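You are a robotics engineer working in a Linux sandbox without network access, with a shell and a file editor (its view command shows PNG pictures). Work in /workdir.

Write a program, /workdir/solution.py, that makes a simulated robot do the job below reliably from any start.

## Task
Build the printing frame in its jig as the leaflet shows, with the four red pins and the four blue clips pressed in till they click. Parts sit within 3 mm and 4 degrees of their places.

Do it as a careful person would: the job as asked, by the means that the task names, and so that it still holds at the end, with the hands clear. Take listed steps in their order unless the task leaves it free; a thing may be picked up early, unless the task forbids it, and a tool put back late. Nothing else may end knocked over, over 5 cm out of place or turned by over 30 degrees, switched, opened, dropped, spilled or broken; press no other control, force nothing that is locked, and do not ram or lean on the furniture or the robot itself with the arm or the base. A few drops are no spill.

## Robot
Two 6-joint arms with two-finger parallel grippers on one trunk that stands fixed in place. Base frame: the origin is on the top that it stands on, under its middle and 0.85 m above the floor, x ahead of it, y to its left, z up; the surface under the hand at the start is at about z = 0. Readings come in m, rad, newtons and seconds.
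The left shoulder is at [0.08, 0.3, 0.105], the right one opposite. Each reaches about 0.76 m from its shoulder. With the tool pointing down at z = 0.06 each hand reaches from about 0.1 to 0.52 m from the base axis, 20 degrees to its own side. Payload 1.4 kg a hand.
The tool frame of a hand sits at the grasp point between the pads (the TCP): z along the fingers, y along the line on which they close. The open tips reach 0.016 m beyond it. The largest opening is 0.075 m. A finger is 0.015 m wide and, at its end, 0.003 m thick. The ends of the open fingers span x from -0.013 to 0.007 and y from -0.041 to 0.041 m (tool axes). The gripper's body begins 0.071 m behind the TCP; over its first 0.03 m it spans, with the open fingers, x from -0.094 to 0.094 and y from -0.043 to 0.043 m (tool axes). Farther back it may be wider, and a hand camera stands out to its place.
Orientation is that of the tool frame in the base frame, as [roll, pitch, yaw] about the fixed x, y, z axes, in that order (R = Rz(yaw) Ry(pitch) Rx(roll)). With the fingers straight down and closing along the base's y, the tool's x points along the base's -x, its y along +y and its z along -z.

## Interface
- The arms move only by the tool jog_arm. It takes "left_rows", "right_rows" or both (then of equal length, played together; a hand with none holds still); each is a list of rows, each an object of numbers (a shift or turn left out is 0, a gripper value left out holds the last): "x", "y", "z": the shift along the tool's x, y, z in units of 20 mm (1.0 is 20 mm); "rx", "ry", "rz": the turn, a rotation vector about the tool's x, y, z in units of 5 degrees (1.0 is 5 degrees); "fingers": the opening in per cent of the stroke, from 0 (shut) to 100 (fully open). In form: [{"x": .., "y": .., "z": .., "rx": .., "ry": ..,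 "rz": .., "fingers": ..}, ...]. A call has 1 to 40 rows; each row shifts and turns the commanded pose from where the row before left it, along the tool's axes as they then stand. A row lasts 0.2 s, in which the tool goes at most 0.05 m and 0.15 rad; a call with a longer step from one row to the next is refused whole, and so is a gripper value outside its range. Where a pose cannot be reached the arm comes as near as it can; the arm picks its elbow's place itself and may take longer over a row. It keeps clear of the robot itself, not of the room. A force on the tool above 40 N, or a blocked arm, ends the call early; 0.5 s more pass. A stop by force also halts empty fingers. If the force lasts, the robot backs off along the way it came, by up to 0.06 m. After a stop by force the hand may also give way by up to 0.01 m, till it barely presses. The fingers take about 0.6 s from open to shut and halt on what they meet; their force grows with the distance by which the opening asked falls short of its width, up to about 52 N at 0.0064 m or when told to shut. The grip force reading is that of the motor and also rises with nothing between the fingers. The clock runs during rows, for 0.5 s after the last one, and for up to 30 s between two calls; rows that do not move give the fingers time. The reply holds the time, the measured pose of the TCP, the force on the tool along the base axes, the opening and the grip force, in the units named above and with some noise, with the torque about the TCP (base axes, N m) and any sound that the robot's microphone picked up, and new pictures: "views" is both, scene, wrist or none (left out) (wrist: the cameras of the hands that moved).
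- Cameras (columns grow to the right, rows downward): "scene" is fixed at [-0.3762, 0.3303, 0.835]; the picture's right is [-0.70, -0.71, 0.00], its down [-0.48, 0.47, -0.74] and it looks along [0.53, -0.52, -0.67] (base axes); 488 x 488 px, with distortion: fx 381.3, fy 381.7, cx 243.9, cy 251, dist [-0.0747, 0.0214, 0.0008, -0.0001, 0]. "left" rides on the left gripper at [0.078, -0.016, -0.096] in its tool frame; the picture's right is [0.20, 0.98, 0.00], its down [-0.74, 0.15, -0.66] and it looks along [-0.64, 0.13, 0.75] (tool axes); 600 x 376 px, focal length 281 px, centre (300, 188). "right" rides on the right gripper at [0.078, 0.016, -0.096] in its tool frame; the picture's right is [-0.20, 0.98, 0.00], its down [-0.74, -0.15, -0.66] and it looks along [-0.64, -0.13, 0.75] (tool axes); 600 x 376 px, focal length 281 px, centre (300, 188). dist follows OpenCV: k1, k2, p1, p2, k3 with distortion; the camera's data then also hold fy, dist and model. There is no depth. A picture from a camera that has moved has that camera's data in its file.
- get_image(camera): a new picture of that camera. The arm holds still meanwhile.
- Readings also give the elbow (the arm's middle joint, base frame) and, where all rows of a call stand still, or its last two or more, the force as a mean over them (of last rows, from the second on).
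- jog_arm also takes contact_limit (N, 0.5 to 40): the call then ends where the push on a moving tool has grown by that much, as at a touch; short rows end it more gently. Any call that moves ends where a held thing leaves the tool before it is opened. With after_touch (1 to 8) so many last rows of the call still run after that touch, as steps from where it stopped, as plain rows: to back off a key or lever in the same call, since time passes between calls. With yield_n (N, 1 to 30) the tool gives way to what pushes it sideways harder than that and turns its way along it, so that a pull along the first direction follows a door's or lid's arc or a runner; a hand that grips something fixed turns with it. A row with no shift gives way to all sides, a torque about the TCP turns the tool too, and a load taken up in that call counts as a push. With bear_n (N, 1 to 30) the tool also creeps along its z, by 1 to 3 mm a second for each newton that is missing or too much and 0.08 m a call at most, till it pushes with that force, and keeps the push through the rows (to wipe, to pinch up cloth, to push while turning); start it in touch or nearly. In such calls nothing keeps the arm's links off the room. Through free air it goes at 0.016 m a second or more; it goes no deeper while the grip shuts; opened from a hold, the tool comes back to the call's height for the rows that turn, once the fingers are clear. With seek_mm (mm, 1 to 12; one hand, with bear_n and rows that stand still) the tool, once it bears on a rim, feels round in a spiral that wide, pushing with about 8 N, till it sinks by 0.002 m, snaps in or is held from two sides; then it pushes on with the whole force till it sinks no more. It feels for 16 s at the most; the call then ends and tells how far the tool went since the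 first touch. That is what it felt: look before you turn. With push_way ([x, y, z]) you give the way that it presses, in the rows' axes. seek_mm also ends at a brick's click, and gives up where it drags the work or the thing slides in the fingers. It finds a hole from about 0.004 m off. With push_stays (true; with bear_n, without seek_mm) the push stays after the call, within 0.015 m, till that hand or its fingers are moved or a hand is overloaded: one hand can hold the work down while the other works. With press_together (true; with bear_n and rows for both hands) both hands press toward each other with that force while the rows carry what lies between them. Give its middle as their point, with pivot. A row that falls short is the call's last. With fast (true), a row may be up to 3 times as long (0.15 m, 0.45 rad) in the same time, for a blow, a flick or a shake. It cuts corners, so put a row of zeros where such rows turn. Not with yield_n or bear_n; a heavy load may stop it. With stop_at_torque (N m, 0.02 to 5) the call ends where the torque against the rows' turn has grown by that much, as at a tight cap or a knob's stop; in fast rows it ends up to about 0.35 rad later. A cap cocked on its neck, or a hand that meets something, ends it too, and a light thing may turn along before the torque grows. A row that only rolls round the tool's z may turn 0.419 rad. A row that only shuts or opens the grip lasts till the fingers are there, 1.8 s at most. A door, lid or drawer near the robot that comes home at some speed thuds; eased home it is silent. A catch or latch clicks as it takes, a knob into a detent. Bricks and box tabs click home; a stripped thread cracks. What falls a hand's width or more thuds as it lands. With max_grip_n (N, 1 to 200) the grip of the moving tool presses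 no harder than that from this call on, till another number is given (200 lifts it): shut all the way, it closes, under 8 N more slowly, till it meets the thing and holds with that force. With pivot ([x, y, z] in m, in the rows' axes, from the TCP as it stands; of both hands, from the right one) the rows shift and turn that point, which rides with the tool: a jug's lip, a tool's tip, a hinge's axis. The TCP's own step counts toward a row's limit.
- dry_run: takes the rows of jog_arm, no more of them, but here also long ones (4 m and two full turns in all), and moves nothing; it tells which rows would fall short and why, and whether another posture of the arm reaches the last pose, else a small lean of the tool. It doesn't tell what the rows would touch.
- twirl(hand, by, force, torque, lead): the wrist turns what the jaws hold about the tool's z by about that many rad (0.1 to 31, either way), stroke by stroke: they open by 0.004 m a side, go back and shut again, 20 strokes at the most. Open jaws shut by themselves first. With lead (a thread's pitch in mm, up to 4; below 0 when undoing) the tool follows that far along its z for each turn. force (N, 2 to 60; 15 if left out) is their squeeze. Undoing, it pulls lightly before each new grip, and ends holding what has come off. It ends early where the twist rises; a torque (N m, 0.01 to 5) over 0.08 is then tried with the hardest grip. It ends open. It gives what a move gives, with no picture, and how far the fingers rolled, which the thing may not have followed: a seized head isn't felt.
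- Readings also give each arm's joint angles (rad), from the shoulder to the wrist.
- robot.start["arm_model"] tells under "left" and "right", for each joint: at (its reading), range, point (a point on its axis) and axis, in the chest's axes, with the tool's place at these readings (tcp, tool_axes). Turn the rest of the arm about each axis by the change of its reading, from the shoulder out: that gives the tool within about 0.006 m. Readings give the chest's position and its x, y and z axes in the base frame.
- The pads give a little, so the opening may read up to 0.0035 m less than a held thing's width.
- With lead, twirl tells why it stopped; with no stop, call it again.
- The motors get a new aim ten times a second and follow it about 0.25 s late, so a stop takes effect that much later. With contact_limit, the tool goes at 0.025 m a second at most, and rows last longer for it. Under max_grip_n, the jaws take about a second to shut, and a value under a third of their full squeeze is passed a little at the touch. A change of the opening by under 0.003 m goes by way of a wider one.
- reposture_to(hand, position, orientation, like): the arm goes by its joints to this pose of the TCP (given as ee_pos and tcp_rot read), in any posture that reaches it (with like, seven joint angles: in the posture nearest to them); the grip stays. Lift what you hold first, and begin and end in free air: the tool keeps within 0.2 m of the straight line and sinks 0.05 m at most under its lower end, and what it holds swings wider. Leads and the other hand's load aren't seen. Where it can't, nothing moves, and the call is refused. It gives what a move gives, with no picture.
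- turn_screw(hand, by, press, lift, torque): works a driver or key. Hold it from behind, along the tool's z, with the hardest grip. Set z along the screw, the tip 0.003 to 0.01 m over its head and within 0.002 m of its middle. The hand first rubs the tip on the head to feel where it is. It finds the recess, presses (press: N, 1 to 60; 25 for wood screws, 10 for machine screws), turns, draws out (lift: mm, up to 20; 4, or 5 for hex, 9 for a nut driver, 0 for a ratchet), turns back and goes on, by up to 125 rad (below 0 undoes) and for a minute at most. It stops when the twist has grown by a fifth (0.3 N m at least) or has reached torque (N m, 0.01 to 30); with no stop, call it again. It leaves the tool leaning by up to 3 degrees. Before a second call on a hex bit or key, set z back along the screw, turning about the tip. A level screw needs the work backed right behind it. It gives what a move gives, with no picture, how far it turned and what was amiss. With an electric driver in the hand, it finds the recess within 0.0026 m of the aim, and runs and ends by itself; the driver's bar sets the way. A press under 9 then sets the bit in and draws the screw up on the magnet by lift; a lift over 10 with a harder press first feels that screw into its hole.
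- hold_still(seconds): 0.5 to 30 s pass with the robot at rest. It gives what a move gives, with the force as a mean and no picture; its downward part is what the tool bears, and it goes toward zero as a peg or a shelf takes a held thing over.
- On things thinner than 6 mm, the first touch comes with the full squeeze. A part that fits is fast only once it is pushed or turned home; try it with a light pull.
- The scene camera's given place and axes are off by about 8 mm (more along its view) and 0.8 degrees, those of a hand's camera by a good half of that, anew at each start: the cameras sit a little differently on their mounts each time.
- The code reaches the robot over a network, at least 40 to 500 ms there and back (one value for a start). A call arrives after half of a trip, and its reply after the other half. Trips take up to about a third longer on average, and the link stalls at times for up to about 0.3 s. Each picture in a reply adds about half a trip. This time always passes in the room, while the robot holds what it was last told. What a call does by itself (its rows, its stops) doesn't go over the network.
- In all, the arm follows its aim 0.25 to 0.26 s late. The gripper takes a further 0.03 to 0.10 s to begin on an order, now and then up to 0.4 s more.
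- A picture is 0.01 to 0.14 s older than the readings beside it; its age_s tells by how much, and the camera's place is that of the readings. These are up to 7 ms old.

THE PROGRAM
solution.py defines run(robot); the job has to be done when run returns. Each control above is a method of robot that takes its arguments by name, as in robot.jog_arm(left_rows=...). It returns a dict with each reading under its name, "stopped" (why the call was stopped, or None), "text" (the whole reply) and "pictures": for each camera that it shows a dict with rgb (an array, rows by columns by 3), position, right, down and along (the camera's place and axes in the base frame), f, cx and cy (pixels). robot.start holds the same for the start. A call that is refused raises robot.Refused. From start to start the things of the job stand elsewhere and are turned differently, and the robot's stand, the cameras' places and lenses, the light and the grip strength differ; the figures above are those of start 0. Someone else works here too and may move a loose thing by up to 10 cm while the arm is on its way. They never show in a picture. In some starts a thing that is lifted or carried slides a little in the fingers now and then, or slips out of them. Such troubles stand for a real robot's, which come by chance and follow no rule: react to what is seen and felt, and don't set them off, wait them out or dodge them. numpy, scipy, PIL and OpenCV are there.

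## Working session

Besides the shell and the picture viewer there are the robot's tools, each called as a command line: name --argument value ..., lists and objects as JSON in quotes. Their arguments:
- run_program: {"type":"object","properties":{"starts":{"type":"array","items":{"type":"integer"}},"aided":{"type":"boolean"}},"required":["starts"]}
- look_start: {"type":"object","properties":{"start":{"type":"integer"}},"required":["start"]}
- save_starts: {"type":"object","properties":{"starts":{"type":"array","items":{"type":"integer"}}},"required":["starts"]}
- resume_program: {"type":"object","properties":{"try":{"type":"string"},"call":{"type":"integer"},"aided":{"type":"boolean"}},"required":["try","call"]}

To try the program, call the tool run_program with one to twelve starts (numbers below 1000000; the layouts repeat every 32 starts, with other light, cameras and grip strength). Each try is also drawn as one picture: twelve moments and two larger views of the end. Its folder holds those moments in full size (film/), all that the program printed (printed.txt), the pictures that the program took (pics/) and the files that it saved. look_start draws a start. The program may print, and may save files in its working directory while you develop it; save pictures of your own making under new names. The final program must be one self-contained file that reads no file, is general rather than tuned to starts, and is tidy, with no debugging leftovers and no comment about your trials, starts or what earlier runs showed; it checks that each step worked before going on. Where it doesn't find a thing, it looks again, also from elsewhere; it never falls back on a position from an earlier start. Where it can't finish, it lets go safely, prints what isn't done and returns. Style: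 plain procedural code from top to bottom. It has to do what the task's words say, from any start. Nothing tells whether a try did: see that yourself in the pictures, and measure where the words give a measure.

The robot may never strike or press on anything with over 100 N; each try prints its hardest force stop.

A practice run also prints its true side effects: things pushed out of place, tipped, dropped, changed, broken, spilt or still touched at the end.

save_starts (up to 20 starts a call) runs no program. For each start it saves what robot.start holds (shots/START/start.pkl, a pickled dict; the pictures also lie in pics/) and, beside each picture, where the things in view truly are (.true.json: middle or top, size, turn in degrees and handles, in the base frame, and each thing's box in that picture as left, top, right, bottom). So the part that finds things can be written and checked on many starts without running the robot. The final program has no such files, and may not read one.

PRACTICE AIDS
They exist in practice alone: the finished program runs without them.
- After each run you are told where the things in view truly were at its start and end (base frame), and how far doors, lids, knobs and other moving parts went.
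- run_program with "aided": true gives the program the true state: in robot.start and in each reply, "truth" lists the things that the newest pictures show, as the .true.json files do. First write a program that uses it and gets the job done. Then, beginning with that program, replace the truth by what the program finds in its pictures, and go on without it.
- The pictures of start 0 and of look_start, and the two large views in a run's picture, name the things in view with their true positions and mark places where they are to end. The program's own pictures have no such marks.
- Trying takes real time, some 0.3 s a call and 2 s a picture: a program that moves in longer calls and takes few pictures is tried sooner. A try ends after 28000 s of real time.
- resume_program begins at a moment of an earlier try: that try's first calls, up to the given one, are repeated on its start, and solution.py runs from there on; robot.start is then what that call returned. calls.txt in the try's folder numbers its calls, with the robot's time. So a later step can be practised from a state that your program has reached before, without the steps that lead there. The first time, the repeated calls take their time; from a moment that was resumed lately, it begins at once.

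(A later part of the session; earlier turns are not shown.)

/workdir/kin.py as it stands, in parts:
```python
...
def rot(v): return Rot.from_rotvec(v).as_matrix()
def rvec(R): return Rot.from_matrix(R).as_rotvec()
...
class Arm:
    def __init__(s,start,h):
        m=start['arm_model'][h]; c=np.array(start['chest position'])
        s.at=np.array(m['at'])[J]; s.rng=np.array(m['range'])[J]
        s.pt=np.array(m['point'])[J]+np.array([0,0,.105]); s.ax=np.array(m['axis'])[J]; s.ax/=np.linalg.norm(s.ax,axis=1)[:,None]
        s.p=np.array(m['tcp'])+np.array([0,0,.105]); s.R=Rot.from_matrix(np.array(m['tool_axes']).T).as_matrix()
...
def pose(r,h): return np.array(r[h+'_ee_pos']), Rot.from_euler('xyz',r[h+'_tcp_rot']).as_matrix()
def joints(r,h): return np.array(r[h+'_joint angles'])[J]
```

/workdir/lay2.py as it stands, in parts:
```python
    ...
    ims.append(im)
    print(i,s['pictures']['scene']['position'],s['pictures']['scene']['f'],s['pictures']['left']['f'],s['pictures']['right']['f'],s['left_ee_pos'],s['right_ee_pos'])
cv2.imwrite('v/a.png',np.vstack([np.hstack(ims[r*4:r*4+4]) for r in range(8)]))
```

run_program --starts '[0,1,2]' --aided true

```text
start 0: the program ran to its end; ended at 280 s after 92 calls; force stops 0; side effects: none; picture: runs/006_start0/film.png
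truly, at the start (base frame, m): long frame bar middle [0.211, -0.46, 0.024], turned -90.0 degrees; short frame bar middle [0.314, -0.593, 0.02], turned 93.0 degrees; long frame bar middle [0.263, -0.46, 0.024], turned 90.0 degrees; short frame bar middle [0.415, -0.419, 0.02], turned 0.0 degrees; yellow mesh panel middle [0.427, 0.145, 0.016], turned -90.0 degrees; red corner pin middle [0.515, 0.01, 0.017], turned -23.0 degrees; blue mesh clip middle [0.056, -0.473, 0.005], turned 9.0 degrees; red corner pin middle [0.226, 0.195, 0.017], turned 17.0 degrees; blue mesh clip middle [0.566, -0.559, 0.006], turned 61.0 degrees; red corner pin middle [0.327, 0.112, 0.025], turned 28.0 degrees; blue mesh clip middle [0.413, -0.52, 0.013], turned -63.0 degrees; red corner pin middle [0.243, 0.229, 0.017], turned -179.0 degrees; blue mesh clip middle [0.433, -0.609, 0.011], turned -122.0 degrees; mesh panel board middle [0.387, 0.145, 0.016], turned -90.0 degrees; front panel of the first station middle [0.127, -0.782, 0.0], its own corners [[0.088, -0.624, 0.0], [0.084, -0.925, 0.0], [0.19, -0.949, 0.0], [0.202, -0.63, 0.0]], 100% lying open; sample screen middle [0.425, 0.47, 0.013], turned -90.0 degrees
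truly, at the end (base frame, m): long frame bar middle [0.211, -0.46, 0.024], turned -90.0 degrees; short frame bar middle [0.314, -0.593, 0.02], turned 93.0 degrees; long frame bar middle [0.263, -0.46, 0.024], turned 90.0 degrees; short frame bar middle [0.415, -0.419, 0.02], turned 0.0 degrees; yellow mesh panel middle [0.427, 0.145, 0.016], turned -90.0 degrees; red corner pin middle [0.515, 0.01, 0.017], turned -23.0 degrees; blue mesh clip middle [0.056, -0.473, 0.005], turned 9.0 degrees; red corner pin middle [0.226, 0.195, 0.017], turned 17.0 degrees; blue mesh clip middle [0.566, -0.559, 0.006], turned 61.0 degrees; red corner pin middle [0.327, 0.112, 0.025], turned 28.0 degrees; blue mesh clip middle [0.413, -0.52, 0.013], turned -63.0 degrees; red corner pin middle [0.243, 0.229, 0.017], turned -179.0 degrees; blue mesh clip middle [0.433, -0.609, 0.011], turned -122.0 degrees; mesh panel board middle [0.387, 0.145, 0.016], turned -90.0 degrees; frame bar board middle [0.351, -0.46, 0.004], turned -90.0 degrees; middle panel of the first station middle [0.29, -0.797, 0.0], its own corners [[0.25, -0.641, 0.0], [0.247, -0.94, 0.0], [0.351, -0.96, 0.0], [0.364, -0.65, 0.0]], 100% lying open
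-17.  -7.] []
66 left [0.2982 0.0858 0.1177] None [2.1, -2.5, 0.2] dq [ -7.  25. -14.  14. -15.  20.] []
67 left [0.315  0.0131 0.1423] None [-2.7, 3.3, -1.8] dq [  7. -27.  17. -16.  21.  16.] []
68 left [0.342  0.0151 0.1044] None [-3.8, 4.0, -1.3] dq [  7. -24.  11. -11. -19. -15.] []
69 left [0.2966 0.0019 0.1254] None [4.1, -2.7, 1.1] dq [ -9.  36. -17.  17.  19.  15.] []
70 left [ 0.262  -0.0027  0.1241] None [2.1, -2.9, 1.5] dq [-10.  31. -14.  13. -21. -22.] []
71 left [ 0.3    -0.0343  0.1555] None [-3.2, 3.9, -2.0] dq [ -7. -29.  30. -26.  20.  16.] []
72 left [ 0.3004 -0.0689  0.1103] None [0.6, 0.8, 1.3] dq [ -9. -22. -15.  17. -17.  16.] []
73 left [ 0.3045 -0.0818  0.1374] None [-2.7, 5.4, -2.3] dq [ 10. -22.   8. -11. -13. -20.] []
74 left [ 0.2471 -0.0875  0.1328] None [-2.1, 4.8, -2.4] dq [ -7. -27.  22. -19.   6.  17.] []
75 left [ 0.2209 -0.1308  0.1242] None [-0.3, 0.0, 1.5] dq [  9. -26.  -7.  12.  18. -17.] []
76 left [ 0.263  -0.1272  0.1111] None [-3.0, 4.0, -2.1] dq [  8. -28.  20.   9.  18.  14.] []
77 left [ 0.2708 -0.1212  0.106 ] None [-1.9, 1.9, -0.5] dq [  7. -23.   4. -21. -14. -21.] []
78 left [ 0.2378 -0.1378  0.1105] None [1.1, -2.9, 0.0] dq [  2.  28. -13.  19. -15. -14.] []
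79 left [ 0.2638 -0.0894  0.1006] None [1.7, -5.4, 1.1] dq [  7.  41. -16.  13. -17.  18.] []
80 left [ 0.3484 -0.0424  0.1032] None [3.6, -4.2, 0.7] dq [  5.  37.  -9. -17.   4. -19.] []
81 left [ 0.3514 -0.0237  0.1226] None [-1.9, 3.0, -2.6] dq [ -9. -15.  40. -30.  19.  16.] []
82 left [0.3395 0.0203 0.1399] None [2.2, -1.3, 0.3] dq [-4. 30. -7. -4. 18. 18.] []
83 left [0.3765 0.0246 0.1263] None [-3.6, 3.0, -2.6] dq [  9. -29.  27. -25. -17. -22.] []
84 left [0.3344 0.0727 0.1425] None [3.4, -2.3, 1.0] dq [  7.  33. -11. -14.  19. -19.] []
85 left [0.3916 0.063  0.1511] None [-2.2, 2.3, -1.3] dq [ -6. -13.  19.  18. -16.  21.] []
86 left [0.3167 0.1143 0.138 ] None [3.2, -2.5, 1.9] dq [ -7.  27.  -9. -18. -15.  18.] []
87 left [0.2423 0.1067 0.1204] None [3.2, -1.8, 1.1] dq [  3.  28. -10. -19.  20. -20.] []
88 left [0.3199 0.1915 0.1476] None [1.9, -0.7, 1.9] dq [ 8. 11. -7. 16. 18. 13.] []
89 left [0.3268 0.193  0.1002] None [-0.9, 0.0, 0.5] dq [  2. -20. -17.  17.  20.  20.] []
90 left [0.2686 0.2016 0.1238] None [2.9, -2.2, 0.7] dq [  3.  19. -16. -12.  20.   9.] []
91 left [0.3594 0.2376 0.1416] None [-2.2, 1.1, -1.6] dq [ -4. -22.  24.  13. -17.  20.] []
92 left [0.3  0.15 0.13] None [-2.7, 2.5, -1.6] dq [-10. -18.  22. -17.  19. -22.] []

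start 1: the program ran to its end; ended at 288 s after 92 calls; force stops 0; side effects: none; picture: runs/006_start1/film.png
truly, at the start (base frame, m): long frame bar middle [0.197, -0.364, 0.024], turned -93.0 degrees; short frame bar middle [0.405, -0.269, 0.02], turned 177.0 degrees; long frame bar middle [0.248, -0.366, 0.024], turned 87.0 degrees; short frame bar middle [0.452, -0.327, 0.02], turned 4.0 degrees; yellow mesh panel middle [0.427, 0.245, 0.016], turned -90.0 degrees; red corner pin middle [0.215, 0.338, 0.017], turned -152.0 degrees; blue mesh clip middle [0.532, -0.498, 0.009], turned 11.0 degrees; red corner pin middle [0.225, 0.214, 0.017], turned -35.0 degrees; blue mesh clip middle [0.343, -0.451, 0.013], turned -8.0 degrees; red corner pin middle [0.18, 0.184, 0.017], turned -108.0 degrees; red corner pin middle [0.529, 0.213, 0.017], turned 54.0 degrees; blue mesh clip middle [0.624, -0.369, 0.005], turned -26.0 degrees; mesh panel board middle [0.387, 0.245, 0.016], turned -90.0 degrees; front panel of the first station middle [0.127, -0.682, 0.0], its own corners [[0.088, -0.524, 0.0], [0.084, -0.825, 0.0], [0.19, -0.849, 0.0], [0.202, -0.53, 0.0]], 100% lying open; middle panel of the first station middle [0.29, -0.697, 0.0], its own corners [[0.25, -0.541, 0.0], [0.247, -0.84, 0.0], [0.351, -0.86, 0.0], [0.364, -0.55, 0.0]], 100% lying open; back panel of the first station middle [0.446, -0.701, 0.0], its own corners [[0.406, -0.548, 0.0], [0.403, -0.844, 0.0], [0.508, -0.861, 0.0], [0.517, -0.557, 0.0]], 100% lying open
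truly, at the end (base frame, m): long frame bar middle [0.197, -0.364, 0.024], turned -93.0 degrees; short frame bar middle [0.405, -0.269, 0.02], turned 177.0 degrees; long frame bar middle [0.248, -0.366, 0.024], turned 87.0 degrees; short frame bar middle [0.452, -0.327, 0.02], turned 4.0 degrees; yellow mesh panel middle [0.427, 0.245, 0.016], turned -90.0 degrees; red corner pin middle [0.215, 0.338, 0.017], turned -152.0 degrees; blue mesh clip middle [0.532, -0.498, 0.009], turned 11.0 degrees; red corner pin middle [0.225, 0.214, 0.017], turned -35.0 degrees; blue mesh clip middle [0.343, -0.451, 0.013], turned -8.0 degrees; red corner pin middle [0.18, 0.184, 0.017], turned -108.0 degrees; blue mesh clip middle [0.464, -0.431, 0.013], turned 164.0 degrees; red corner pin middle [0.529, 0.213, 0.017], turned 54.0 degrees; blue mesh clip middle [0.624, -0.369, 0.005], turned -26.0 degrees; mesh panel board middle [0.387, 0.245, 0.016], turned -90.0 degrees; middle panel of the first station middle [0.29, -0.697, 0.0], its own corners [[0.25, -0.541, 0.0], [0.247, -0.84, 0.0], [0.351, -0.86, 0.0], [0.364, -0.55, 0.0]], 100% lying open; frame bar board middle [0.336, -0.37, 0.004], turned -93.0 degrees
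66 left [0.2982 0.0858 0.1177] None [2.0, -2.2, 1.1] dq [-10.  31. -23.  21. -15.  13.] []
67 left [0.315  0.0131 0.1423] None [-3.0, 2.1, -2.7] dq [  7. -15.  10. -11.  21.  14.] []
68 left [0.342  0.0151 0.1044] None [-3.2, 3.4, -1.3] dq [  7. -23.  12. -12. -19. -15.] []
69 left [0.2966 0.0019 0.1254] None [3.9, -4.2, 1.2] dq [ -8.  36. -21.  18.  19.  15.] []
70 left [ 0.262  -0.0027  0.1241] None [3.3, -2.9, 1.7] dq [ -8.  35. -18.  20. -14. -15.] []
71 left [ 0.3    -0.0343  0.1555] None [-3.1, 4.3, -3.7] dq [-10. -18.  10. -10.  15.  11.] []
72 left [ 0.3004 -0.0689  0.1103] None [0.5, 0.1, 0.4] dq [ -7. -20. -22.  20. -14.  13.] []
73 left [ 0.3045 -0.0818  0.1374] None [-3.2, 4.3, -2.9] dq [  8. -21.  18. -16. -12. -11.] []
74 left [ 0.2471 -0.0875  0.1328] None [-1.2, 6.2, -3.1] dq [-10. -19.   8.  -9.   6.  11.] []
75 left [ 0.2209 -0.1308  0.1242] None [0.7, -0.2, 1.5] dq [  7. -17. -11.  12.  18. -14.] []
76 left [ 0.263  -0.1272  0.1111] None [-4.1, 5.8, -2.3] dq [  8. -30.  26.  15.  20.  17.] []
77 left [ 0.2708 -0.1212  0.106 ] None [-2.6, 5.4, -1.7] dq [  7. -20.   6. -10. -14. -12.] []
78 left [ 0.2378 -0.1378  0.1105] None [2.1, -6.5, 2.3] dq [  0.  40. -14.  16. -13. -10.] []
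79 left [ 0.2638 -0.0894  0.1006] None [1.5, -5.7, 1.0] dq [  9.  36.  -6.  10. -16.  15.] []
80 left [ 0.3484 -0.0424  0.1032] None [1.6, -1.9, -0.4] dq [  5.  30.  19. -20.   3. -16.] []
81 left [ 0.3514 -0.0237  0.1226] None [-2.7, 4.0, -1.7] dq [ -9. -22.  22. -21.  19.  15.] []
82 left [0.3395 0.0203 0.1399] None [4.0, -3.8, 2.0] dq [ -1.  44. -30.   1.  18.  17.] []
83 left [0.3765 0.0246 0.1263] None [-4.5, 4.4, -3.2] dq [  9. -25.  21. -19. -17. -13.] []
84 left [0.3344 0.0727 0.1425] None [4.3, -2.2, 1.0] dq [  7.  37. -21. -15.  19. -11.] []
85 left [0.3916 0.063  0.1511] None [-2.2, 2.8, -1.8] dq [ -8.  -2.  15.  22. -16.  16.] []
86 left [0.3167 0.1143 0.138 ] None [2.7, -3.3, 1.6] dq [ -7.  27. -13.  -8. -17.  13.] []
87 left [0.2423 0.1067 0.1204] None [2.9, -2.5, 1.1] dq [  4.  31. -16. -21.  18. -15.] []
88 left [0.3199 0.1915 0.1476] None [2.1, -1.2, 1.5] dq [ 12.  27. -20.  19.  22.  16.] []
89 left [0.3268 0.193  0.1002] None [-0.1, -0.3, 0.4] dq [  2. -18. -11.  15.  20.  15.] []
90 left [0.2686 0.2016 0.1238] None [1.3, -1.4, 0.9] dq [  6.  19. -19. -12.  18.   7.] []
91 left [0.3594 0.2376 0.1416] None [-2.5, 1.7, -1.3] dq [ -7. -18.  21.  18. -12.  17.] []
92 left [0.3  0.15 0.13] None [-2.6, 3.0, -2.1] dq [ -8. -19.  24. -17.  21. -18.] []

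start 2: the program ran to its end; ended at 282 s after 92 calls; force stops 0; side effects: none; picture: runs/006_start2/film.png
truly, at the start (base frame, m): long frame bar middle [0.16, -0.514, 0.02], turned 88.0 degrees; short frame bar middle [0.403, -0.34, 0.02], turned -2.0 degrees; long frame bar middle [0.263, -0.46, 0.024], turned 90.0 degrees; short frame bar middle [0.486, -0.424, 0.02], turned 7.0 degrees; yellow mesh panel middle [0.416, 0.156, 0.016], turned 77.0 degrees; red corner pin middle [0.244, 0.108, 0.017], turned -157.0 degrees; blue mesh clip middle [0.481, -0.6, 0.012], turned 74.0 degrees; red corner pin middle [0.273, 0.263, 0.025], turned 26.0 degrees; blue mesh clip middle [0.416, -0.608, 0.01], turned -159.0 degrees; red corner pin middle [0.219, 0.148, 0.017], turned -3.0 degrees; blue mesh clip middle [0.314, -0.607, 0.011], turned 109.0 degrees; red corner pin middle [0.268, 0.208, 0.026], turned 66.0 degrees; blue mesh clip middle [0.525, -0.502, 0.012], turned -120.0 degrees; mesh panel board middle [0.387, 0.145, 0.016], turned -90.0 degrees; front panel of the first station middle [0.127, -0.782, 0.0], its own corners [[0.088, -0.624, 0.0], [0.084, -0.925, 0.0], [0.19, -0.949, 0.0], [0.202, -0.63, 0.0]], 100% lying open; sample screen middle [0.425, 0.47, 0.013], turned -90.0 degrees
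truly, at the end (base frame, m): long frame bar middle [0.16, -0.514, 0.02], turned 88.0 degrees; short frame bar middle [0.403, -0.34, 0.02], turned -2.0 degrees; long frame bar middle [0.263, -0.46, 0.024], turned 90.0 degrees; short frame bar middle [0.486, -0.424, 0.02], turned 7.0 degrees; yellow mesh panel middle [0.416, 0.156, 0.016], turned 77.0 degrees; red corner pin middle [0.244, 0.108, 0.017], turned -157.0 degrees; blue mesh clip middle [0.481, -0.6, 0.012], turned 74.0 degrees; red corner pin middle [0.273, 0.263, 0.025], turned 26.0 degrees; blue mesh clip middle [0.416, -0.608, 0.01], turned -159.0 degrees; red corner pin middle [0.219, 0.148, 0.017], turned -3.0 degrees; blue mesh clip middle [0.314, -0.607, 0.011], turned 109.0 degrees; red corner pin middle [0.268, 0.208, 0.026], turned 66.0 degrees; blue mesh clip middle [0.525, -0.502, 0.012], turned -120.0 degrees; mesh panel board middle [0.387, 0.145, 0.016], turned -90.0 degrees; frame bar board middle [0.351, -0.46, 0.004], turned -90.0 degrees; middle panel of the first station middle [0.29, -0.797, 0.0], its own corners [[0.25, -0.641, 0.0], [0.247, -0.94, 0.0], [0.351, -0.96, 0.0], [0.364, -0.65, 0.0]], 100% lying open
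2.] []
66 left [0.2982 0.0858 0.1177] None [2.6, -3.5, 0.6] dq [ -7.  25. -18.  18. -22.  14.] []
67 left [0.315  0.0131 0.1423] None [-2.6, 3.3, -3.0] dq [  9. -22.  15. -14.  24.  20.] []
68 left [0.342  0.0151 0.1044] None [-3.7, 3.6, -2.3] dq [  5. -25.  16. -11. -19. -18.] []
69 left [0.2966 0.0019 0.1254] None [4.3, -3.1, 2.1] dq [-5. 26. -9. 15. 21. 17.] []
70 left [ 0.262  -0.0027  0.1241] None [3.1, -3.1, 0.0] dq [ -8.  30. -13.  19. -17. -19.] []
71 left [ 0.3    -0.0343  0.1555] None [-2.7, 3.8, -2.2] dq [ -5. -24.  19. -17.  15.  18.] []
72 left [ 0.3004 -0.0689  0.1103] None [0.3, -0.3, 0.9] dq [ -5. -22.  -6.  13. -17.  16.] []
73 left [ 0.3045 -0.0818  0.1374] None [-2.1, 3.6, -1.8] dq [  6. -30.  34. -25. -19. -18.] []
74 left [ 0.2471 -0.0875  0.1328] None [-1.7, 4.8, -2.5] dq [ -5. -22.  11. -16.   4.  13.] []
75 left [ 0.2209 -0.1308  0.1242] None [-0.4, -0.4, 1.7] dq [  5. -25.  -6.  11.  23. -16.] []
76 left [ 0.263  -0.1272  0.1111] None [-1.7, 4.1, -1.7] dq [  5. -26.  18.  16.  18.  12.] []
77 left [ 0.2708 -0.1212  0.106 ] None [-1.1, 2.1, -1.2] dq [  4. -23.  13. -19. -19. -16.] []
78 left [ 0.2378 -0.1378  0.1105] None [2.0, -4.5, 1.6] dq [  2.  14.  -2.  13. -17. -14.] []
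79 left [ 0.2638 -0.0894  0.1006] None [1.7, -5.3, 0.7] dq [  5.  37. -14.  18. -17.  19.] []
80 left [ 0.3484 -0.0424  0.1032] None [3.2, -2.2, 0.6] dq [  5.  36.  -8. -11.   4. -17.] []
81 left [ 0.3514 -0.0237  0.1226] None [-1.8, 2.9, -1.6] dq [ -5.  -9.  34. -27.  19.  18.] []
82 left [0.3395 0.0203 0.1399] None [2.7, -3.5, 0.2] dq [ -1.  32. -13. -13.  21.  13.] []
83 left [0.3765 0.0246 0.1263] None [-4.3, 4.0, -1.9] dq [  5. -22.  18. -15. -19. -18.] []
84 left [0.3344 0.0727 0.1425] None [3.7, -2.3, 1.2] dq [  5.  26.  -5. -19.  23. -17.] []
85 left [0.3916 0.063  0.1511] None [-2.8, 2.3, -1.6] dq [ -6. -14.  21.  15. -23.  14.] []
86 left [0.3167 0.1143 0.138 ] None [3.7, -2.2, 1.0] dq [ -5.  22.  -8. -18. -19.  11.] []
87 left [0.2423 0.1067 0.1204] None [2.1, -2.7, 0.5] dq [  0.  27. -13. -15.  18. -20.] []
88 left [0.3199 0.1915 0.1476] None [2.1, -0.9, 1.2] dq [  3.  17. -13.  17.  17.  13.] []
89 left [0.3268 0.193  0.1002] None [0.3, 0.0, 0.4] dq [ -0. -11. -17.  24.  20.  17.] []
90 left [0.2686 0.2016 0.1238] None [1.3, -1.6, 0.7] dq [  6.  15. -13. -17.  24.  15.] []
91 left [0.3594 0.2376 0.1416] None [-2.5, 2.1, -1.4] dq [ -2. -17.  19.  18. -17.  22.] []
92 left [0.3  0.15 0.13] None [-2.5, 1.5, -2.5] dq [ -6. -21.  24. -17.  19. -15.] []
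```

```bash
cd /workdir; cat > sfm.py <<'E'
import sys,pickle,cv2,numpy as np,scipy.sparse as sp,scipy.sparse.linalg as spl
from kin import *
np.set_printoptions(precision=4,suppress=True,linewidth=170)
def camRT(c):
    R=np.array([c['right'],c['down'],c['along']]).T
    return np.array(c['position']),Rot.from_matrix(R).as_matrix()
def load(run):
    L=pickle.load(open(run+'/log.pkl','rb')); V=[]
    for i,(n,k,r) in enumerate(L):
        for h,c in (r.get('pictures') or {}).items():
            if h!='scene': V.append(dict(i=i,h=h,c=c,r=r,rgb=c['rgb'],pose=camRT(c)))
    return L,V
F=280.9;C=np.array([300.,188.])
def sfm(V):
    masks={}
    for h in('left','right'):
        g=[cv2.cvtColor(v['rgb'],cv2.COLOR_RGB2GRAY) for v in V if v['h']==h and v['r'][h+'_finger_gap']>.07]
        if not g: continue
        m=np.zeros((376,600),np.uint8)
        P=np.array([[75,376],[75,340],[120,275],[212,158],[232,158],[245,305],[300,310],[400,330],[365,130],[385,130],[540,270],[500,376]])
        if h=='left': P[:,0]=600-P[:,0]
        cv2.fillPoly(m,[P],1); masks[h]=255*(1-cv2.dilate(m,np.ones((15,15))))
    sift=cv2.SIFT_create(1500,contrastThreshold=.015)
    for v in V:
        g=cv2.cvtColor(v['rgb'],cv2.COLOR_RGB2GRAY)
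        m=masks[v['h']].copy()
        if v['r'][v['h']+'_finger_gap']<.07: m[120:,150:450]=0
        k,d=sift.detectAndCompute(g,m); v['uv']=np.array([a.pt for a in k])-.25+.5; v['d']=np.sqrt(d/d.sum(1,keepdims=True))
        p,R=v['pose']; v['ray']=np.c_[(v['uv']-C)/F,np.ones(len(k))]@R.T
        t=-p[2]/np.minimum(v['ray'][:,2],-1e-3); v['g']=p+v['ray']*t[:,None]; v['t']=t
    off=np.cumsum([0]+[len(v['uv']) for v in V]); par=np.arange(off[-1])
    def find(a):
        while par[a]!=a: par[a]=par[par[a]]; a=par[a]
        return a
    for i,a in enumerate(V):
        for j in range(i):
            b=V[j]; S=a['d']@b['d'].T
            S[np.linalg.norm(a['g'][:,None,:2]-b['g'][None,:,:2],axis=2)>.12]=0
            S[a['t']>.6]=0;S[:,b['t']>.6]=0
            k=S.argmax(1); s1=S.max(1); S2=S.copy(); S2[np.arange(len(k)),k]=0; s2=S2.max(1)
            ok=((1-s1)<.55*(1-s2))&(s1>.85)&(S.argmax(0)[k]==np.arange(len(k)))
            if ok.sum()<10: continue
            I=np.where(ok)[0]; H,m=cv2.findHomography(a['uv'][I],b['uv'][k[I]],cv2.RANSAC,5.)
            if H is None or m.sum()<10: continue
            for x in I[m[:,0]>0]: par[find(off[i]+x)]=find(off[j]+k[x])
    T={}
    for i in range(len(V)):
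        for x in range(len(V[i]['uv'])): T.setdefault(find(off[i]+x),[]).append((i,x))
    T=[t for t in T.values() if len(t)>=3 and len(set(i for i,x in t))==len(t)]
    X=np.array([np.mean([V[i]['g'][x] for i,x in t],0) for t in T])
    ci=np.array([i for t in T for i,x in t]); pi=np.array([n for n,t in enumerate(T) for _ in t]); uv=np.array([V[i]['uv'][x] for t in T for i,x in t])
    P=np.array([v['pose'][0] for v in V]);R=np.array([v['pose'][1] for v in V]);P0=P.copy();R0=R.copy()
    n=len(V)
    for it in range(40):
        Y=np.einsum('nji,nj->ni',R[ci],X[pi]-P[ci]); e=Y[:,:2]/Y[:,2:]*F+C-uv
        Jy=np.zeros((len(e),2,3)); Jy[:,0,0]=Jy[:,1,1]=F/Y[:,2]; Jy[:,:,2]=-F*Y[:,:2]/Y[:,2:]**2
        Jx=np.einsum('nak,njk->naj',Jy,R[ci]); Jr=np.cross(Jx,(X[pi]-P[ci])[:,None,:])
        sc=max(.5,20*.7**it); w=1/np.sqrt(1+(e**2).sum(1)/sc**2)
        vals=np.concatenate([-Jx,Jr,Jx],2)*w[:,None,None]
        cols=np.concatenate([ci[:,None]*6+np.arange(6),6*n+pi[:,None]*3+np.arange(3)],1)
        A=sp.csr_matrix((vals.ravel(),(np.repeat(np.arange(2*len(e)),9),np.repeat(cols,2,0).ravel())),shape=(2*len(e),6*n+3*len(X)))
        pw=np.r_[np.tile([5,5,5,1,1,1.],n),np.tile([.1,.1,20 if it<15 else 3],len(X))]
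        pe=np.r_[np.c_[P-P0,[rvec(a@b.T) for a,b in zip(R,R0)]].ravel(),(X*[0,0,1]).ravel()]
        d=spl.spsolve((A.T@A+sp.diags(pw**2)).tocsc(),-(A.T@(e*w[:,None]).ravel()+pw**2*pe))
        dc=d[:6*n].reshape(n,6); P+=dc[:,:3]; R=np.array([rot(a)@b for a,b in zip(dc[:,3:],R)]); X+=d[6*n:].reshape(-1,3)
    en=np.linalg.norm(e,axis=1); cnt=np.bincount(ci[en<1],minlength=n)
    print(len(X),len(e),'median err',np.median(en),cnt)
    return dict(P=P,R=R,X=X,ci=ci,pi=pi,uv=uv,en=en,cnt=cnt)
if __name__=='__main__':
    for run in sys.argv[1:]:
        L,V=load(run); S=sfm(V); pickle.dump(S,open(run+'/sfm.pkl','wb'))
        print(np.histogram(S['X'][:,2],bins=np.arange(-.01,.03,.001))[0])
E
time python3 sfm.py runs/006_start{0,1,2}; python3 -c "
import pickle
L=pickle.load(open('runs/006_start0/log.pkl','rb'))
print([(t['name'],t.get('box')) for t in L[20][2]['truth']])"
```

```text
Still running in the background as job /tmp/bash_jobs.1000/0e8f251c4e46 (pid 1382).
```

```bash
J=/tmp/bash_jobs.1000/0e8f251c4e46; cat $J/stdout $J/stderr; cat $J/rc; ps aux | grep sfm | head -3; free -m; ls /workdir/runs/006_start*/*.pkl
```

```text
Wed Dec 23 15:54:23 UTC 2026
3017 17016 median err 0.2588780110489858 [ 20  77  82  97 138  70 115 162  83 108 139 134  96 187 125 150 128 134 145 133 253 211 231 195 252 186 147 252 170 134 172  57 160 238 198 233 201 266 292 276 252 219
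 181 121  72 172 179 196 119 114 126 147 115 143 116 146  90  60  78  81 129  99 174 129  83 171 129 126 162 182 209 139 240 172 178 229 155 206 201 134 147 120 221 143
 198 138 214 144  46  92 107  80 142  69]
[ 68  70  86  78  50  66  78  66  50  65  86  79 116 193 201 132  67  58  37  23  32  49  35  22  29  26  27  20  17  10  14  27  21  14  12  20  12  10   8]
2572 15681 median err 0.2384117935368493 [ 11  81  84  53  77  77 100 100  82 118 129 110 134 167  93 134 147 108 112 140 208 194 139  96 169 121 121 106 223 227 217 210 157 262 170 215 251 132 160 136 153 250
 147  95  54 117 117 170 112  98 155 127 105  88  86  68  44  58  52  41  80  60 164 120 187 191 151 149 200 197 256 150 263 230 242 183 157 194 230 154 204 156 267 222
 255 202 176 153  85  83 103 119  81 114]
[ 85 133 133  74  57  49  46  38  28  28  34 129 247 187  33  26  33  45  49  35  42  26  27  21  14   9  20  12  16  24  24  24  12   7   5   5   8  13   3]
2065 11948 median err 0.21869100988949314 [ 19  89  49  70  97  42  53  96  41  57  75  78  33  91  73  82  80  59  73  87 152 149 157 111 183 120  82 207 104  99 108  52  96 173  92 138 164 212 179 184 165 134
 103  42  26  61  72  92  51  54  67  87  61 109  76 107  98  15  51  90 104  96 145 113  83 165 107 126 138 181 177 120 232 164 166 157 119 166 175 116 142 117 218 128
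 226 132 193 141  68  83 110  97 132  69]
[ 30  54  36  31  29  51  57  65  40  26  48  53  56  82  91 160 144  49  69  54  23  28  19  17  24  13  15  10  13  26  15  10  16  10   3  13   4   8   9]
[('long frame bar', None), ('short frame bar', None), ('long frame bar', None), ('short frame bar', None), ('yellow mesh panel', None), ('red corner pin', None), ('blue mesh clip', None), ('red corner pin', None), ('blue mesh clip', None), ('red corner pin', None), ('blue mesh clip', None), ('red corner pin', None), ('blue mesh clip', None), ('frame jig', None), ('mesh panel board', None), ('sample screen', None)]

real	11m53.172s
user	13m49.671s
sys	0m13.693s
0
agent     1517  0.0  0.0   4320  2660 ?        S    16:20   0:00 grep sfm
               total        used        free      shared  buff/cache   available
Mem:            3984         211        3871          13          51        3773
Swap:              0           0           0
/workdir/runs/006_start0/log.pkl
/workdir/runs/006_start0/sfm.pkl
/workdir/runs/006_start1/log.pkl
/workdir/runs/006_start1/sfm.pkl
/workdir/runs/006_start2/log.pkl
/workdir/runs/006_start2/sfm.pkl
```

```bash
cd /workdir; cat > errm.py <<'E'
import sys,pickle,numpy as np
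from sfm import *
from scipy.optimize import least_squares
def prep(run):
    L,V=load(run); S=pickle.load(open(run+'/sfm.pkl','rb'))
    X=S['X']; rng=np.random.default_rng(0); best=0
    for it in range(3000):
        a=X[rng.choice(len(X),3,replace=False)]; n=np.cross(a[1]-a[0],a[2]-a[0]); n/=np.linalg.norm(n)+1e-12
        if abs(n[2])<.98: continue
        m=np.abs((X-a[0])@n)<.001
        if m.sum()>best: best=m.sum(); M=m
    for it in range(3):
        c=X[M].mean(0); n=np.linalg.svd(X[M]-c,full_matrices=False)[2][2]; n*=np.sign(n[2]); M=np.abs((X-c)@n)<.001
    Q=rot(np.cross(n,[0,0,1])); f=lambda Y:(Y-c)@Q.T+[c[0],c[1],0]
    S['X']=f(X);S['P']=f(S['P']);S['R']=Q@S['R']
    print(run,'plane',n,M.sum(),np.histogram(S['X'][:,2],bins=np.arange(-.003,.03,.001))[0])
    return L,V,S
if __name__=='__main__':
  for run in sys.argv[1:]:
    L,V,S=prep(run)
    for h in('right','left'):
        arm=Arm(L[0][2],h); I=[i for i,v in enumerate(V) if v['h']==h and S['cnt'][i]>40]
        D=[]
        for i in I:
            p,R=pose(V[i]['r'],h); pc,Rc=V[i]['pose']; Rt=S['R'][i]@Rc.T@R; pt=S['P'][i]+S['R'][i]@Rc.T@(p-pc)
            q=joints(V[i]['r'],h); q0,_=arm.ik(p,R,q); q1,_=arm.ik(pt,Rt,q)
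            D.append(np.r_[q0,(pt-p)*1000,np.degrees(rvec(Rt@R.T)),(q1-q0)*1000])
        D=np.array(D)
        print(h,'mean',D[:,6:].mean(0).round(1),'\n  std',D[:,6:].std(0).round(1))
        if run.endswith('0') and h=='right': print(D[:30].round(1))
E
python3 errm.py runs/006_start{0,1,2}
```

```text
runs/006_start0 plane [0.0241 0.0138 0.9996] 671 [ 46 112 348 324 120  71  46  31  39  49  38  40  33  33  40  41  27  58 396 130  34  31  28  32  36  41  61 107  37  23  19  22]
right mean [ -1.1   0.7  -2.    0.8  -2.4  -0.8   4.9 -44.6  63.3 -64.8 -16.9  20.8] 
  std [ 7.8  4.7  1.9  1.4  0.6  0.3 13.6 30.3 44.1 18.8  9.2 14.8]
[[  -0.9    0.5    1.2    1.4    1.7   -0.2    9.5   -2.2   -5.9   -1.5   -2.9   -0.9    3.9  -20.2   43.7  -71.9  -23.9   20.2]
 [  -1.2    0.3    1.4    1.4    1.6    1.     7.4   -9.    -4.6   -1.4   -2.1   -0.6   -1.6    5.3   14.5  -55.8  -24.9   10.9]
 [  -1.4    0.     1.8    1.1    1.5    0.7    6.7  -10.6   -1.5   -1.4   -2.2   -0.6   -3.4   13.5   -0.9  -45.9  -29.5   13.2]
 [  -0.7    0.6    1.     1.3    1.5    0.9    3.3   -0.3   -0.2   -0.2   -2.8   -0.6   -6.5  -41.    77.9  -77.3  -27.8   12. ]
 [  -0.6    0.5    1.3    1.2    1.7   -0.1    6.1    3.2   -2.1    0.1   -3.1   -0.9    1.2  -30.8   52.3  -62.5  -28.2   24.6]
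 [  -1.     0.2    1.6    1.5    1.5   -0.2    8.8   -7.9   -6.8   -1.9   -1.9   -0.7    2.5    2.6    9.5  -58.8  -13.3   13.7]
 [  -0.5    0.7    1.     1.3    1.6    0.6    3.1    3.7   -0.3    0.5   -3.2   -0.7   -2.7  -55.7   96.8  -85.   -31.5   17. ]
 [  -0.6    0.6    1.1    1.4    1.5   -0.1    5.9    2.5   -3.7   -0.5   -2.6   -0.7    4.6  -33.7   61.4  -71.5  -16.6   18. ]
 [  -0.4    0.3    1.4    1.4    1.6   -0.3    4.1    1.8   -3.4    0.2   -2.9   -1.1   -3.8  -31.9   46.8  -60.6  -22.    17. ]
 [  -0.8   -0.2    2.     1.3    1.6    0.2    9.1   -7.2   -2.9   -0.9   -3.    -0.5  -13.3    0.1    6.4  -53.5  -28.4   -1.8]
 [  -0.2    0.3    1.5    1.3    1.7   -0.7    1.1    4.7   -3.2    0.3   -3.4   -1.1    4.   -47.8   65.   -71.9  -17.    23. ]
 [  -0.7   -0.2    1.8    1.4    1.4    0.3    5.6   -6.9   -1.5   -0.5   -2.4   -0.4  -22.    -2.1    9.8  -42.5  -23.   -13. ]
 [  -0.1   -0.2    2.     1.3    1.6   -1.     1.3    1.9   -1.9    0.7   -2.9   -1.2   -5.1  -39.4   33.4  -44.1  -15.9   15.7]
 [   0.     0.2    1.7    1.4    1.6   -0.6    0.7    3.4   -4.6    0.5   -3.2   -1.1    3.1  -45.4   54.6  -66.5  -10.8   20.9]
 [   0.1    0.1    1.7    1.4    1.5   -1.    -2.9    2.3   -1.8    0.6   -2.5   -1.1    3.   -50.6   56.5  -52.5   -7.1   23.1]
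 [   0.    -0.1    1.9    1.2    1.7    0.2    2.5    3.9   -0.9    1.6   -3.    -0.5   -2.8  -38.4   34.7  -47.9  -24.4    9.9]
 [   0.    -0.3    2.1    1.2    1.4   -0.1    1.7    0.3    1.     1.1   -2.3   -0.6  -14.9  -32.6   18.8  -25.5  -18.2   -1.8]
 [   0.1    0.1    1.6    1.2    1.7    0.4   -1.8    3.7    0.     2.    -2.7   -0.7   -3.   -53.3   63.9  -60.8  -25.5   15.3]
 [   0.3   -0.     1.7    1.3    1.6   -0.7   -4.5    3.7   -1.1    1.6   -2.5   -1.1    8.4  -56.1   59.6  -52.8   -8.8   30.3]
 [   0.4    0.1    1.8    1.1    1.7   -0.6   -7.3    5.1   -0.4    2.2   -2.4   -0.9   13.8  -62.    68.7  -55.4  -12.5   33.3]
 [   0.5    0.3    1.5    1.1    1.7   -0.8  -10.9    3.6   -0.1    2.2   -2.3   -1.1   16.9  -74.5   98.4  -73.1   -6.    37.9]
 [   0.4    0.2    1.6    1.2    1.7    0.6   -4.     5.7   -0.6    2.4   -2.3   -0.5    8.9  -55.3   65.6  -62.   -19.7   21.1]
 [   0.5    0.3    1.5    1.3    1.5   -0.8   -9.     2.8   -1.     1.7   -2.2   -1.1   16.3  -69.8   90.1  -71.4   -3.2   36.6]
 [   0.6    0.     1.9    1.1    1.6   -0.1   -6.5    3.5   -0.6    2.3   -1.6   -0.9   13.4  -54.6   52.7  -44.1  -11.6   30.6]
 [   0.6    0.7    0.9    1.4    1.6   -0.3  -15.2    6.5   -1.2    2.4   -1.8   -0.7   23.5 -119.   201.1 -129.1  -10.5   38.5]
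 [   0.6    0.3    1.6    1.1    1.7    1.1   -7.3    1.7    2.3    2.8   -1.7   -0.7    5.3  -67.3   83.   -64.7  -18.9   22.1]
 [   1.     0.     1.8    1.1    1.8   -0.8  -14.8    1.    -2.3    3.    -0.8   -1.    38.8  -63.9   72.4  -48.9   -1.3   59. ]
 [   0.8    0.3    1.3    1.3    1.5   -0.5  -14.5    2.    -0.8    2.    -1.3   -0.6   29.4  -78.1  107.   -74.4   -0.2   40.2]
 [   0.8    0.5    1.     1.4    1.6    0.1  -14.8    3.8   -1.6    2.7   -1.1   -0.5   24.5  -95.   149.6 -100.   -12.1   35.9]
 [   1.     0.3    1.3    1.4    1.6   -1.   -15.3   -2.    -2.2    2.2   -1.1   -1.1   33.   -82.5  117.7  -78.6    5.6   52.2]]
left mean [ -7.2 -10.3  -9.6   0.3   0.3  -2.3  32.8  10.   19.7 -20.8  -2.6  -7. ] 
  std [ 4.9  3.8  2.   0.7  0.5  0.3 17.4 37.3 49.7 21.6  8.1 19.8]
runs/006_start1 plane [0.0037 0.0108 0.9999] 625 [ 32  69 307 318  95  57  33  44  27  29  31  38  41  36  37  32  30  26 153 397  47  25  29  30  25  31  22  55  35  26  17  14]
right mean [-5.2 -2.5 -3.7 -0.4  2.  -0.9 -2.  14.   1.2 34.2 14.5 12.8] 
  std [ 3.2  7.3  1.6  2.1  0.7  0.3  7.5 12.2 18.5 10.3  8.3  7.2]
left mean [ -3.   -1.   -3.1   0.2   3.4   2.8  -8.8  42.7 -47.5  55.9 -35.   44. ] 
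  std [ 3.5  6.4  3.   1.4  0.4  0.3  8.2 18.5 33.  18.3  4.2  7.9]
runs/006_start2 plane [0.0433 0.0072 0.999 ] 528 [ 15  56 253 275  65  26  11  19  18  22  25  31  18  21  20  25  22  22  88 384  32  28  20  24  16   7  21  32  79  21  15   8]
right mean [ -2.7  -0.3  -6.9   0.6  -1.9  -2.1 -12.2 -10.4  38.1 -61.7 -14.5  25.7] 
  std [ 6.6 12.9  2.3  1.   0.6  0.2 44.3 16.7 17.7  9.2 14.4 44.7]
left mean [-12.8  -7.   -1.3  -2.1  -1.3   0.5  28.9 -62.4  90.2 -68.3  -9.2  40.1] 
  std [ 4.2  2.3  2.1  0.3  0.9  0.2 12.2 12.1 27.  19.4  6.4 11.4]
```

```bash
cd /workdir; cat > errm2.py <<'E'
from errm import *
import functools
def fkall(arm,q):
    R=np.eye(3);t=np.zeros(3);A=[];P=[]
    for i in range(6):
        A.append(R@arm.ax[i]);P.append(R@arm.pt[i]+t)
        Ri=rot(arm.ax[i]*(q[i]-arm.at[i])); t=t+R@(arm.pt[i]-Ri@arm.pt[i]); R=R@Ri
    return np.array(A),np.array(P),R@arm.p+t,R@arm.R
def grav(arm,q):
    A,P,p,R=fkall(arm,q)
    ms=[(1,1.4,(P[1]+P[2])/2),(2,1.0,(P[2]+P[3])/2),(3,.4,P[4]),(4,.4,P[5]),(5,.6,p+R@[-.035,0,-.09])]
    return np.array([sum(A[j]@np.cross(c-P[j],[0,0,-9.81*m]) for k,m,c in ms if k>=j) for j in range(6)])
def data(run):
    L,V,S=prep(run); out={}
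    for h in('right','left'):
        arm=Arm(L[0][2],h); D=[]; qp=None; sg=np.zeros(6)
        for i,v in enumerate(V):
            if v['h']!=h: continue
            p,R=pose(v['r'],h); q,_=arm.ik(p,R,joints(v['r'],h))
            if qp is not None: sg=np.clip(sg+(q-qp)/.01,-1,1)
            qp=q
            if S['cnt'][i]>60:
                pc,Rc=v['pose']; A,P,_,_=fkall(arm,q)
                D.append(dict(q=q,sg=sg.copy(),p=p,R=R,pc=pc,Rc=Rc,P=S['P'][i],Rt=S['R'][i],A=A,Pj=P,g=grav(arm,q)))
        out[h]=(arm,D)
    return out
def fit(arm,D,terms,show=False):
    N=dict(sim=7,off=6,mount=6,grav=6,back=6,geo=36,sin=12)
    sig=dict(sim=[.05]*7,off=[.05]*6,mount=[.004]*3+[.008]*3,grav=[.02]*6,back=[.01]*6,geo=([.003]*3+[.01]*3)*6,sin=[.01]*12)
    names=['sim','off']+terms; idx=np.cumsum([0]+[N[n] for n in names]); sg=np.concatenate([sig[n] for n in names])
    def res(x):
        X={n:x[a:b] for n,a,b in zip(names,idx,idx[1:])}; E=[]; Rs=rot(X['sim'][3:6])
        for d in D:
            q=d['q']+X['off']+X.get('grav',0)*d['g']+X.get('back',0)*d['sg']
            if 'sin' in X: q=q+X['sin'][:6]*np.sin(d['q'])+X['sin'][6:]*np.cos(d['q'])
            p,R=arm.fk(q)
            if 'geo' in X:
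                p0=p
                for j in range(6):
                    Rj=rot(d['A'][j]*0) 
                    B=np.array([d['A'][j],np.cross(d['A'][j],d['A'][(j+1)%6] if j in(0,3,4) else d['Pj'][(j+1)%6]-d['Pj'][j] if j<5 else d['R'][:,0])]); B[1]/=np.linalg.norm(B[1]); B=np.vstack([B,np.cross(B[0],B[1])]).T
                    g=X['geo'][6*j:6*j+6]; w=B@g[3:]; p=p+B@g[:3]+np.cross(w,p0-d['Pj'][j]); R=rot(w)@R
            m=X.get('mount',np.zeros(6))
            pc=p+R@(d['R'].T@(d['pc']-d['p'])+m[:3]); Rc=R@rot(m[3:])@d['R'].T@d['Rc']
            P=Rs@(d['P']-[.3,0,0])*(1+X['sim'][6])+X['sim'][:3]+[.3,0,0]
            E.append(np.r_[P-pc,rvec(Rs@d['Rt']@Rc.T)])
        return np.array(E)
    r=least_squares(lambda x:np.r_[(res(x)/([.0007]*3+[.002]*3)).ravel(),x/sg],np.zeros(idx[-1]),max_nfev=6)
    E=res(r.x); print('  ',terms,(E.std(0)*1000).round(2))
    if show:
        for n,a,b in zip(names,idx,idx[1:]): print('       ',n,(r.x[a:b]*1000).round(1))
    return E
if __name__=='__main__':
  for run in sys.argv[1:]:
    for h,(arm,D) in data(run).items():
        print(h,len(D))
        fit(arm,D,['mount']); fit(arm,D,['mount','grav']); fit(arm,D,['mount','back']); fit(arm,D,['mount','grav','back'],True)
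E
export OMP_NUM_THREADS=1; time python3 errm2.py runs/006_start{0,1,2} | cut -c1-150
```

```text
runs/006_start0 plane [0.0241 0.0138 0.9996] 671 [ 46 112 348 324 120  71  46  31  39  49  38  40  33  33  40  41  27  58 396 130  34  31  28  32  36 
right 54
   ['mount'] [0.57 0.57 0.57 3.23 3.01 4.11]
   ['mount', 'grav'] [0.55 0.52 0.37 2.25 1.97 4.04]
   ['mount', 'back'] [0.35 0.34 0.47 1.92 2.21 0.82]
   ['mount', 'grav', 'back'] [0.3  0.29 0.34 1.28 1.24 0.8 ]
        sim [ 14.3  14.9  -5.5  -3.    9.6 -12.1  31.4]
        off [ 12.8   1.6  -5.6 -51.5 -10.8  40.6]
        mount [ 0.8  2.2 -3.  -0.7  5.1 -0.1]
        grav [-0.   0.9  0.7 10.9  7.2  8.2]
        back [-2.8 -1.2 -0.4 -1.3 -2.7 -1.6]
left 36
   ['mount'] [0.78 0.58 0.54 2.85 2.47 4.13]
   ['mount', 'grav'] [0.73 0.61 0.42 1.97 1.6  3.95]
   ['mount', 'back'] [0.41 0.45 0.47 1.58 1.21 1.55]
   ['mount', 'grav', 'back'] [0.42 0.41 0.3  1.09 0.78 1.52]
        sim [  9.2  12.3  -1.3  -0.9  20.5 -20.9  26.8]
        off [-15.1  14.2   1.9   7.7 -21.4 -73.7]
        mount [-0.5  1.9  1.7  1.6  4.1  1. ]
        grav [ 0.   0.7 -3.1 11.2 11.   5.9]
        back [-2.9 -1.2  0.2 -0.9 -2.7 -2. ]
runs/006_start1 plane [0.0037 0.0108 0.9999] 625 [ 32  69 307 318  95  57  33  44  27  29  31  38  41  36  37  32  30  26 153 397  47  25  29  30  25 
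right 52
   ['mount'] [0.59 0.78 0.64 3.32 3.31 4.2 ]
   ['mount', 'grav'] [0.57 0.75 0.53 2.11 2.21 4.09]
   ['mount', 'back'] [0.24 0.28 0.46 1.91 2.38 0.85]
   ['mount', 'grav', 'back'] [0.2  0.23 0.3  1.27 1.43 0.83]
        sim [-7.1  2.9  0.1 -0.7 13.1  4.8  3.4]
        off [-7.6  2.2 -6.1 50.8 13.5  4.6]
        mount [-1.1  4.3  2.4  3.1  2.5 -2. ]
        grav [ 0.   0.8  0.6 12.   7.7 -1.6]
        back [-3.3 -1.2  0.3 -1.6 -2.7 -1.4]
left 34
   ['mount'] [0.74 0.59 0.71 2.78 2.88 3.9 ]
   ['mount', 'grav'] [0.72 0.56 0.53 1.92 2.08 3.79]
   ['mount', 'back'] [0.4  0.44 0.62 1.77 1.47 1.62]
   ['mount', 'grav', 'back'] [0.4  0.4  0.36 1.02 0.99 1.57]
        sim [-15.2  -2.1   1.9  -4.1  16.1   3.1   1.3]
        off [ -1.9   5.2  28.6  48.3 -50.4  55.1]
        mount [ 0.9 -4.8 -0.8 -3.8 -2.5  0.8]
        grav [-0.   0.8 -6.4 16.6  9.   1.2]
        back [-2.6 -1.1  0.3 -1.4 -2.8 -1.9]
runs/006_start2 plane [0.0433 0.0072 0.999 ] 528 [ 15  56 253 275  65  26  11  19  18  22  25  31  18  21  20  25  22  22  88 384  32  28  20  24  16 
right 43
   ['mount'] [0.56 0.6  0.65 3.11 3.21 4.  ]
   ['mount', 'grav'] [0.55 0.56 0.44 2.27 2.18 3.94]
   ['mount', 'back'] [0.34 0.33 0.56 1.45 2.18 0.66]
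   ['mount', 'grav', 'back'] [0.31 0.27 0.37 1.02 1.4  0.62]
        sim [12.2  2.1 -3.2  2.4 14.9  8.1  0.3]
        off [ -4.9   6.1  -7.2 -29.3 -12.   26.1]
        mount [-11.7   0.9   9.9  -3.9  -1.3  -0.7]
        grav [ 0.   0.8  0.2 11.1 11.   2.4]
        back [-2.6 -1.2 -0.2 -1.4 -2.8 -1.9]
left 36
   ['mount'] [0.71 0.46 0.43 2.68 2.84 3.53]
   ['mount', 'grav'] [0.69 0.43 0.33 1.75 1.86 3.46]
   ['mount', 'back'] [0.44 0.36 0.4  1.71 1.49 1.32]
   ['mount', 'grav', 'back'] [0.44 0.35 0.28 1.04 1.09 1.31]
        sim [12.1 -4.2  1.3 -3.8 16.2 -0.6 -4.6]
        off [  2.1   4.1 -16.  -31.2 -29.1  15.1]
        mount [ 2.  -2.2  0.5 -3.5 -1.5  0.6]
        grav [ 0.   0.9  0.5  7.1 10.7  1.7]
        back [-2.3 -0.9 -0.3 -1.1 -2.8 -1.8]
real	0m21.434s
user	0m21.194s
sys	0m0.096s
```

```bash
cd /workdir; python3 - <<'E'
import cv2,numpy as np
def c(f,x,y,w=200,h=130,s=4): return cv2.resize(cv2.imread(f)[y:y+h,x:x+w],None,fx=s,fy=s,interpolation=cv2.INTER_CUBIC)
a='runs/004_start0/pics/';b='runs/005_start0/pics/'
L=[c(b+'063_right.png',0,0),c(b+'064_right.png',380,0),c(a+'014_right.png',50,0),c(a+'018_right.png',330,0),c(a+'018_right.png',400,90),c(a+'026_left.png',100,20),c(b+'063_right.png',400,120),c(a+'016_right.png',290,110)]
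cv2.imwrite('v/a.png',np.vstack([np.hstack(L[i:i+2]) for i in range(0,8,2)]))
E
```

```text
(no output)
```

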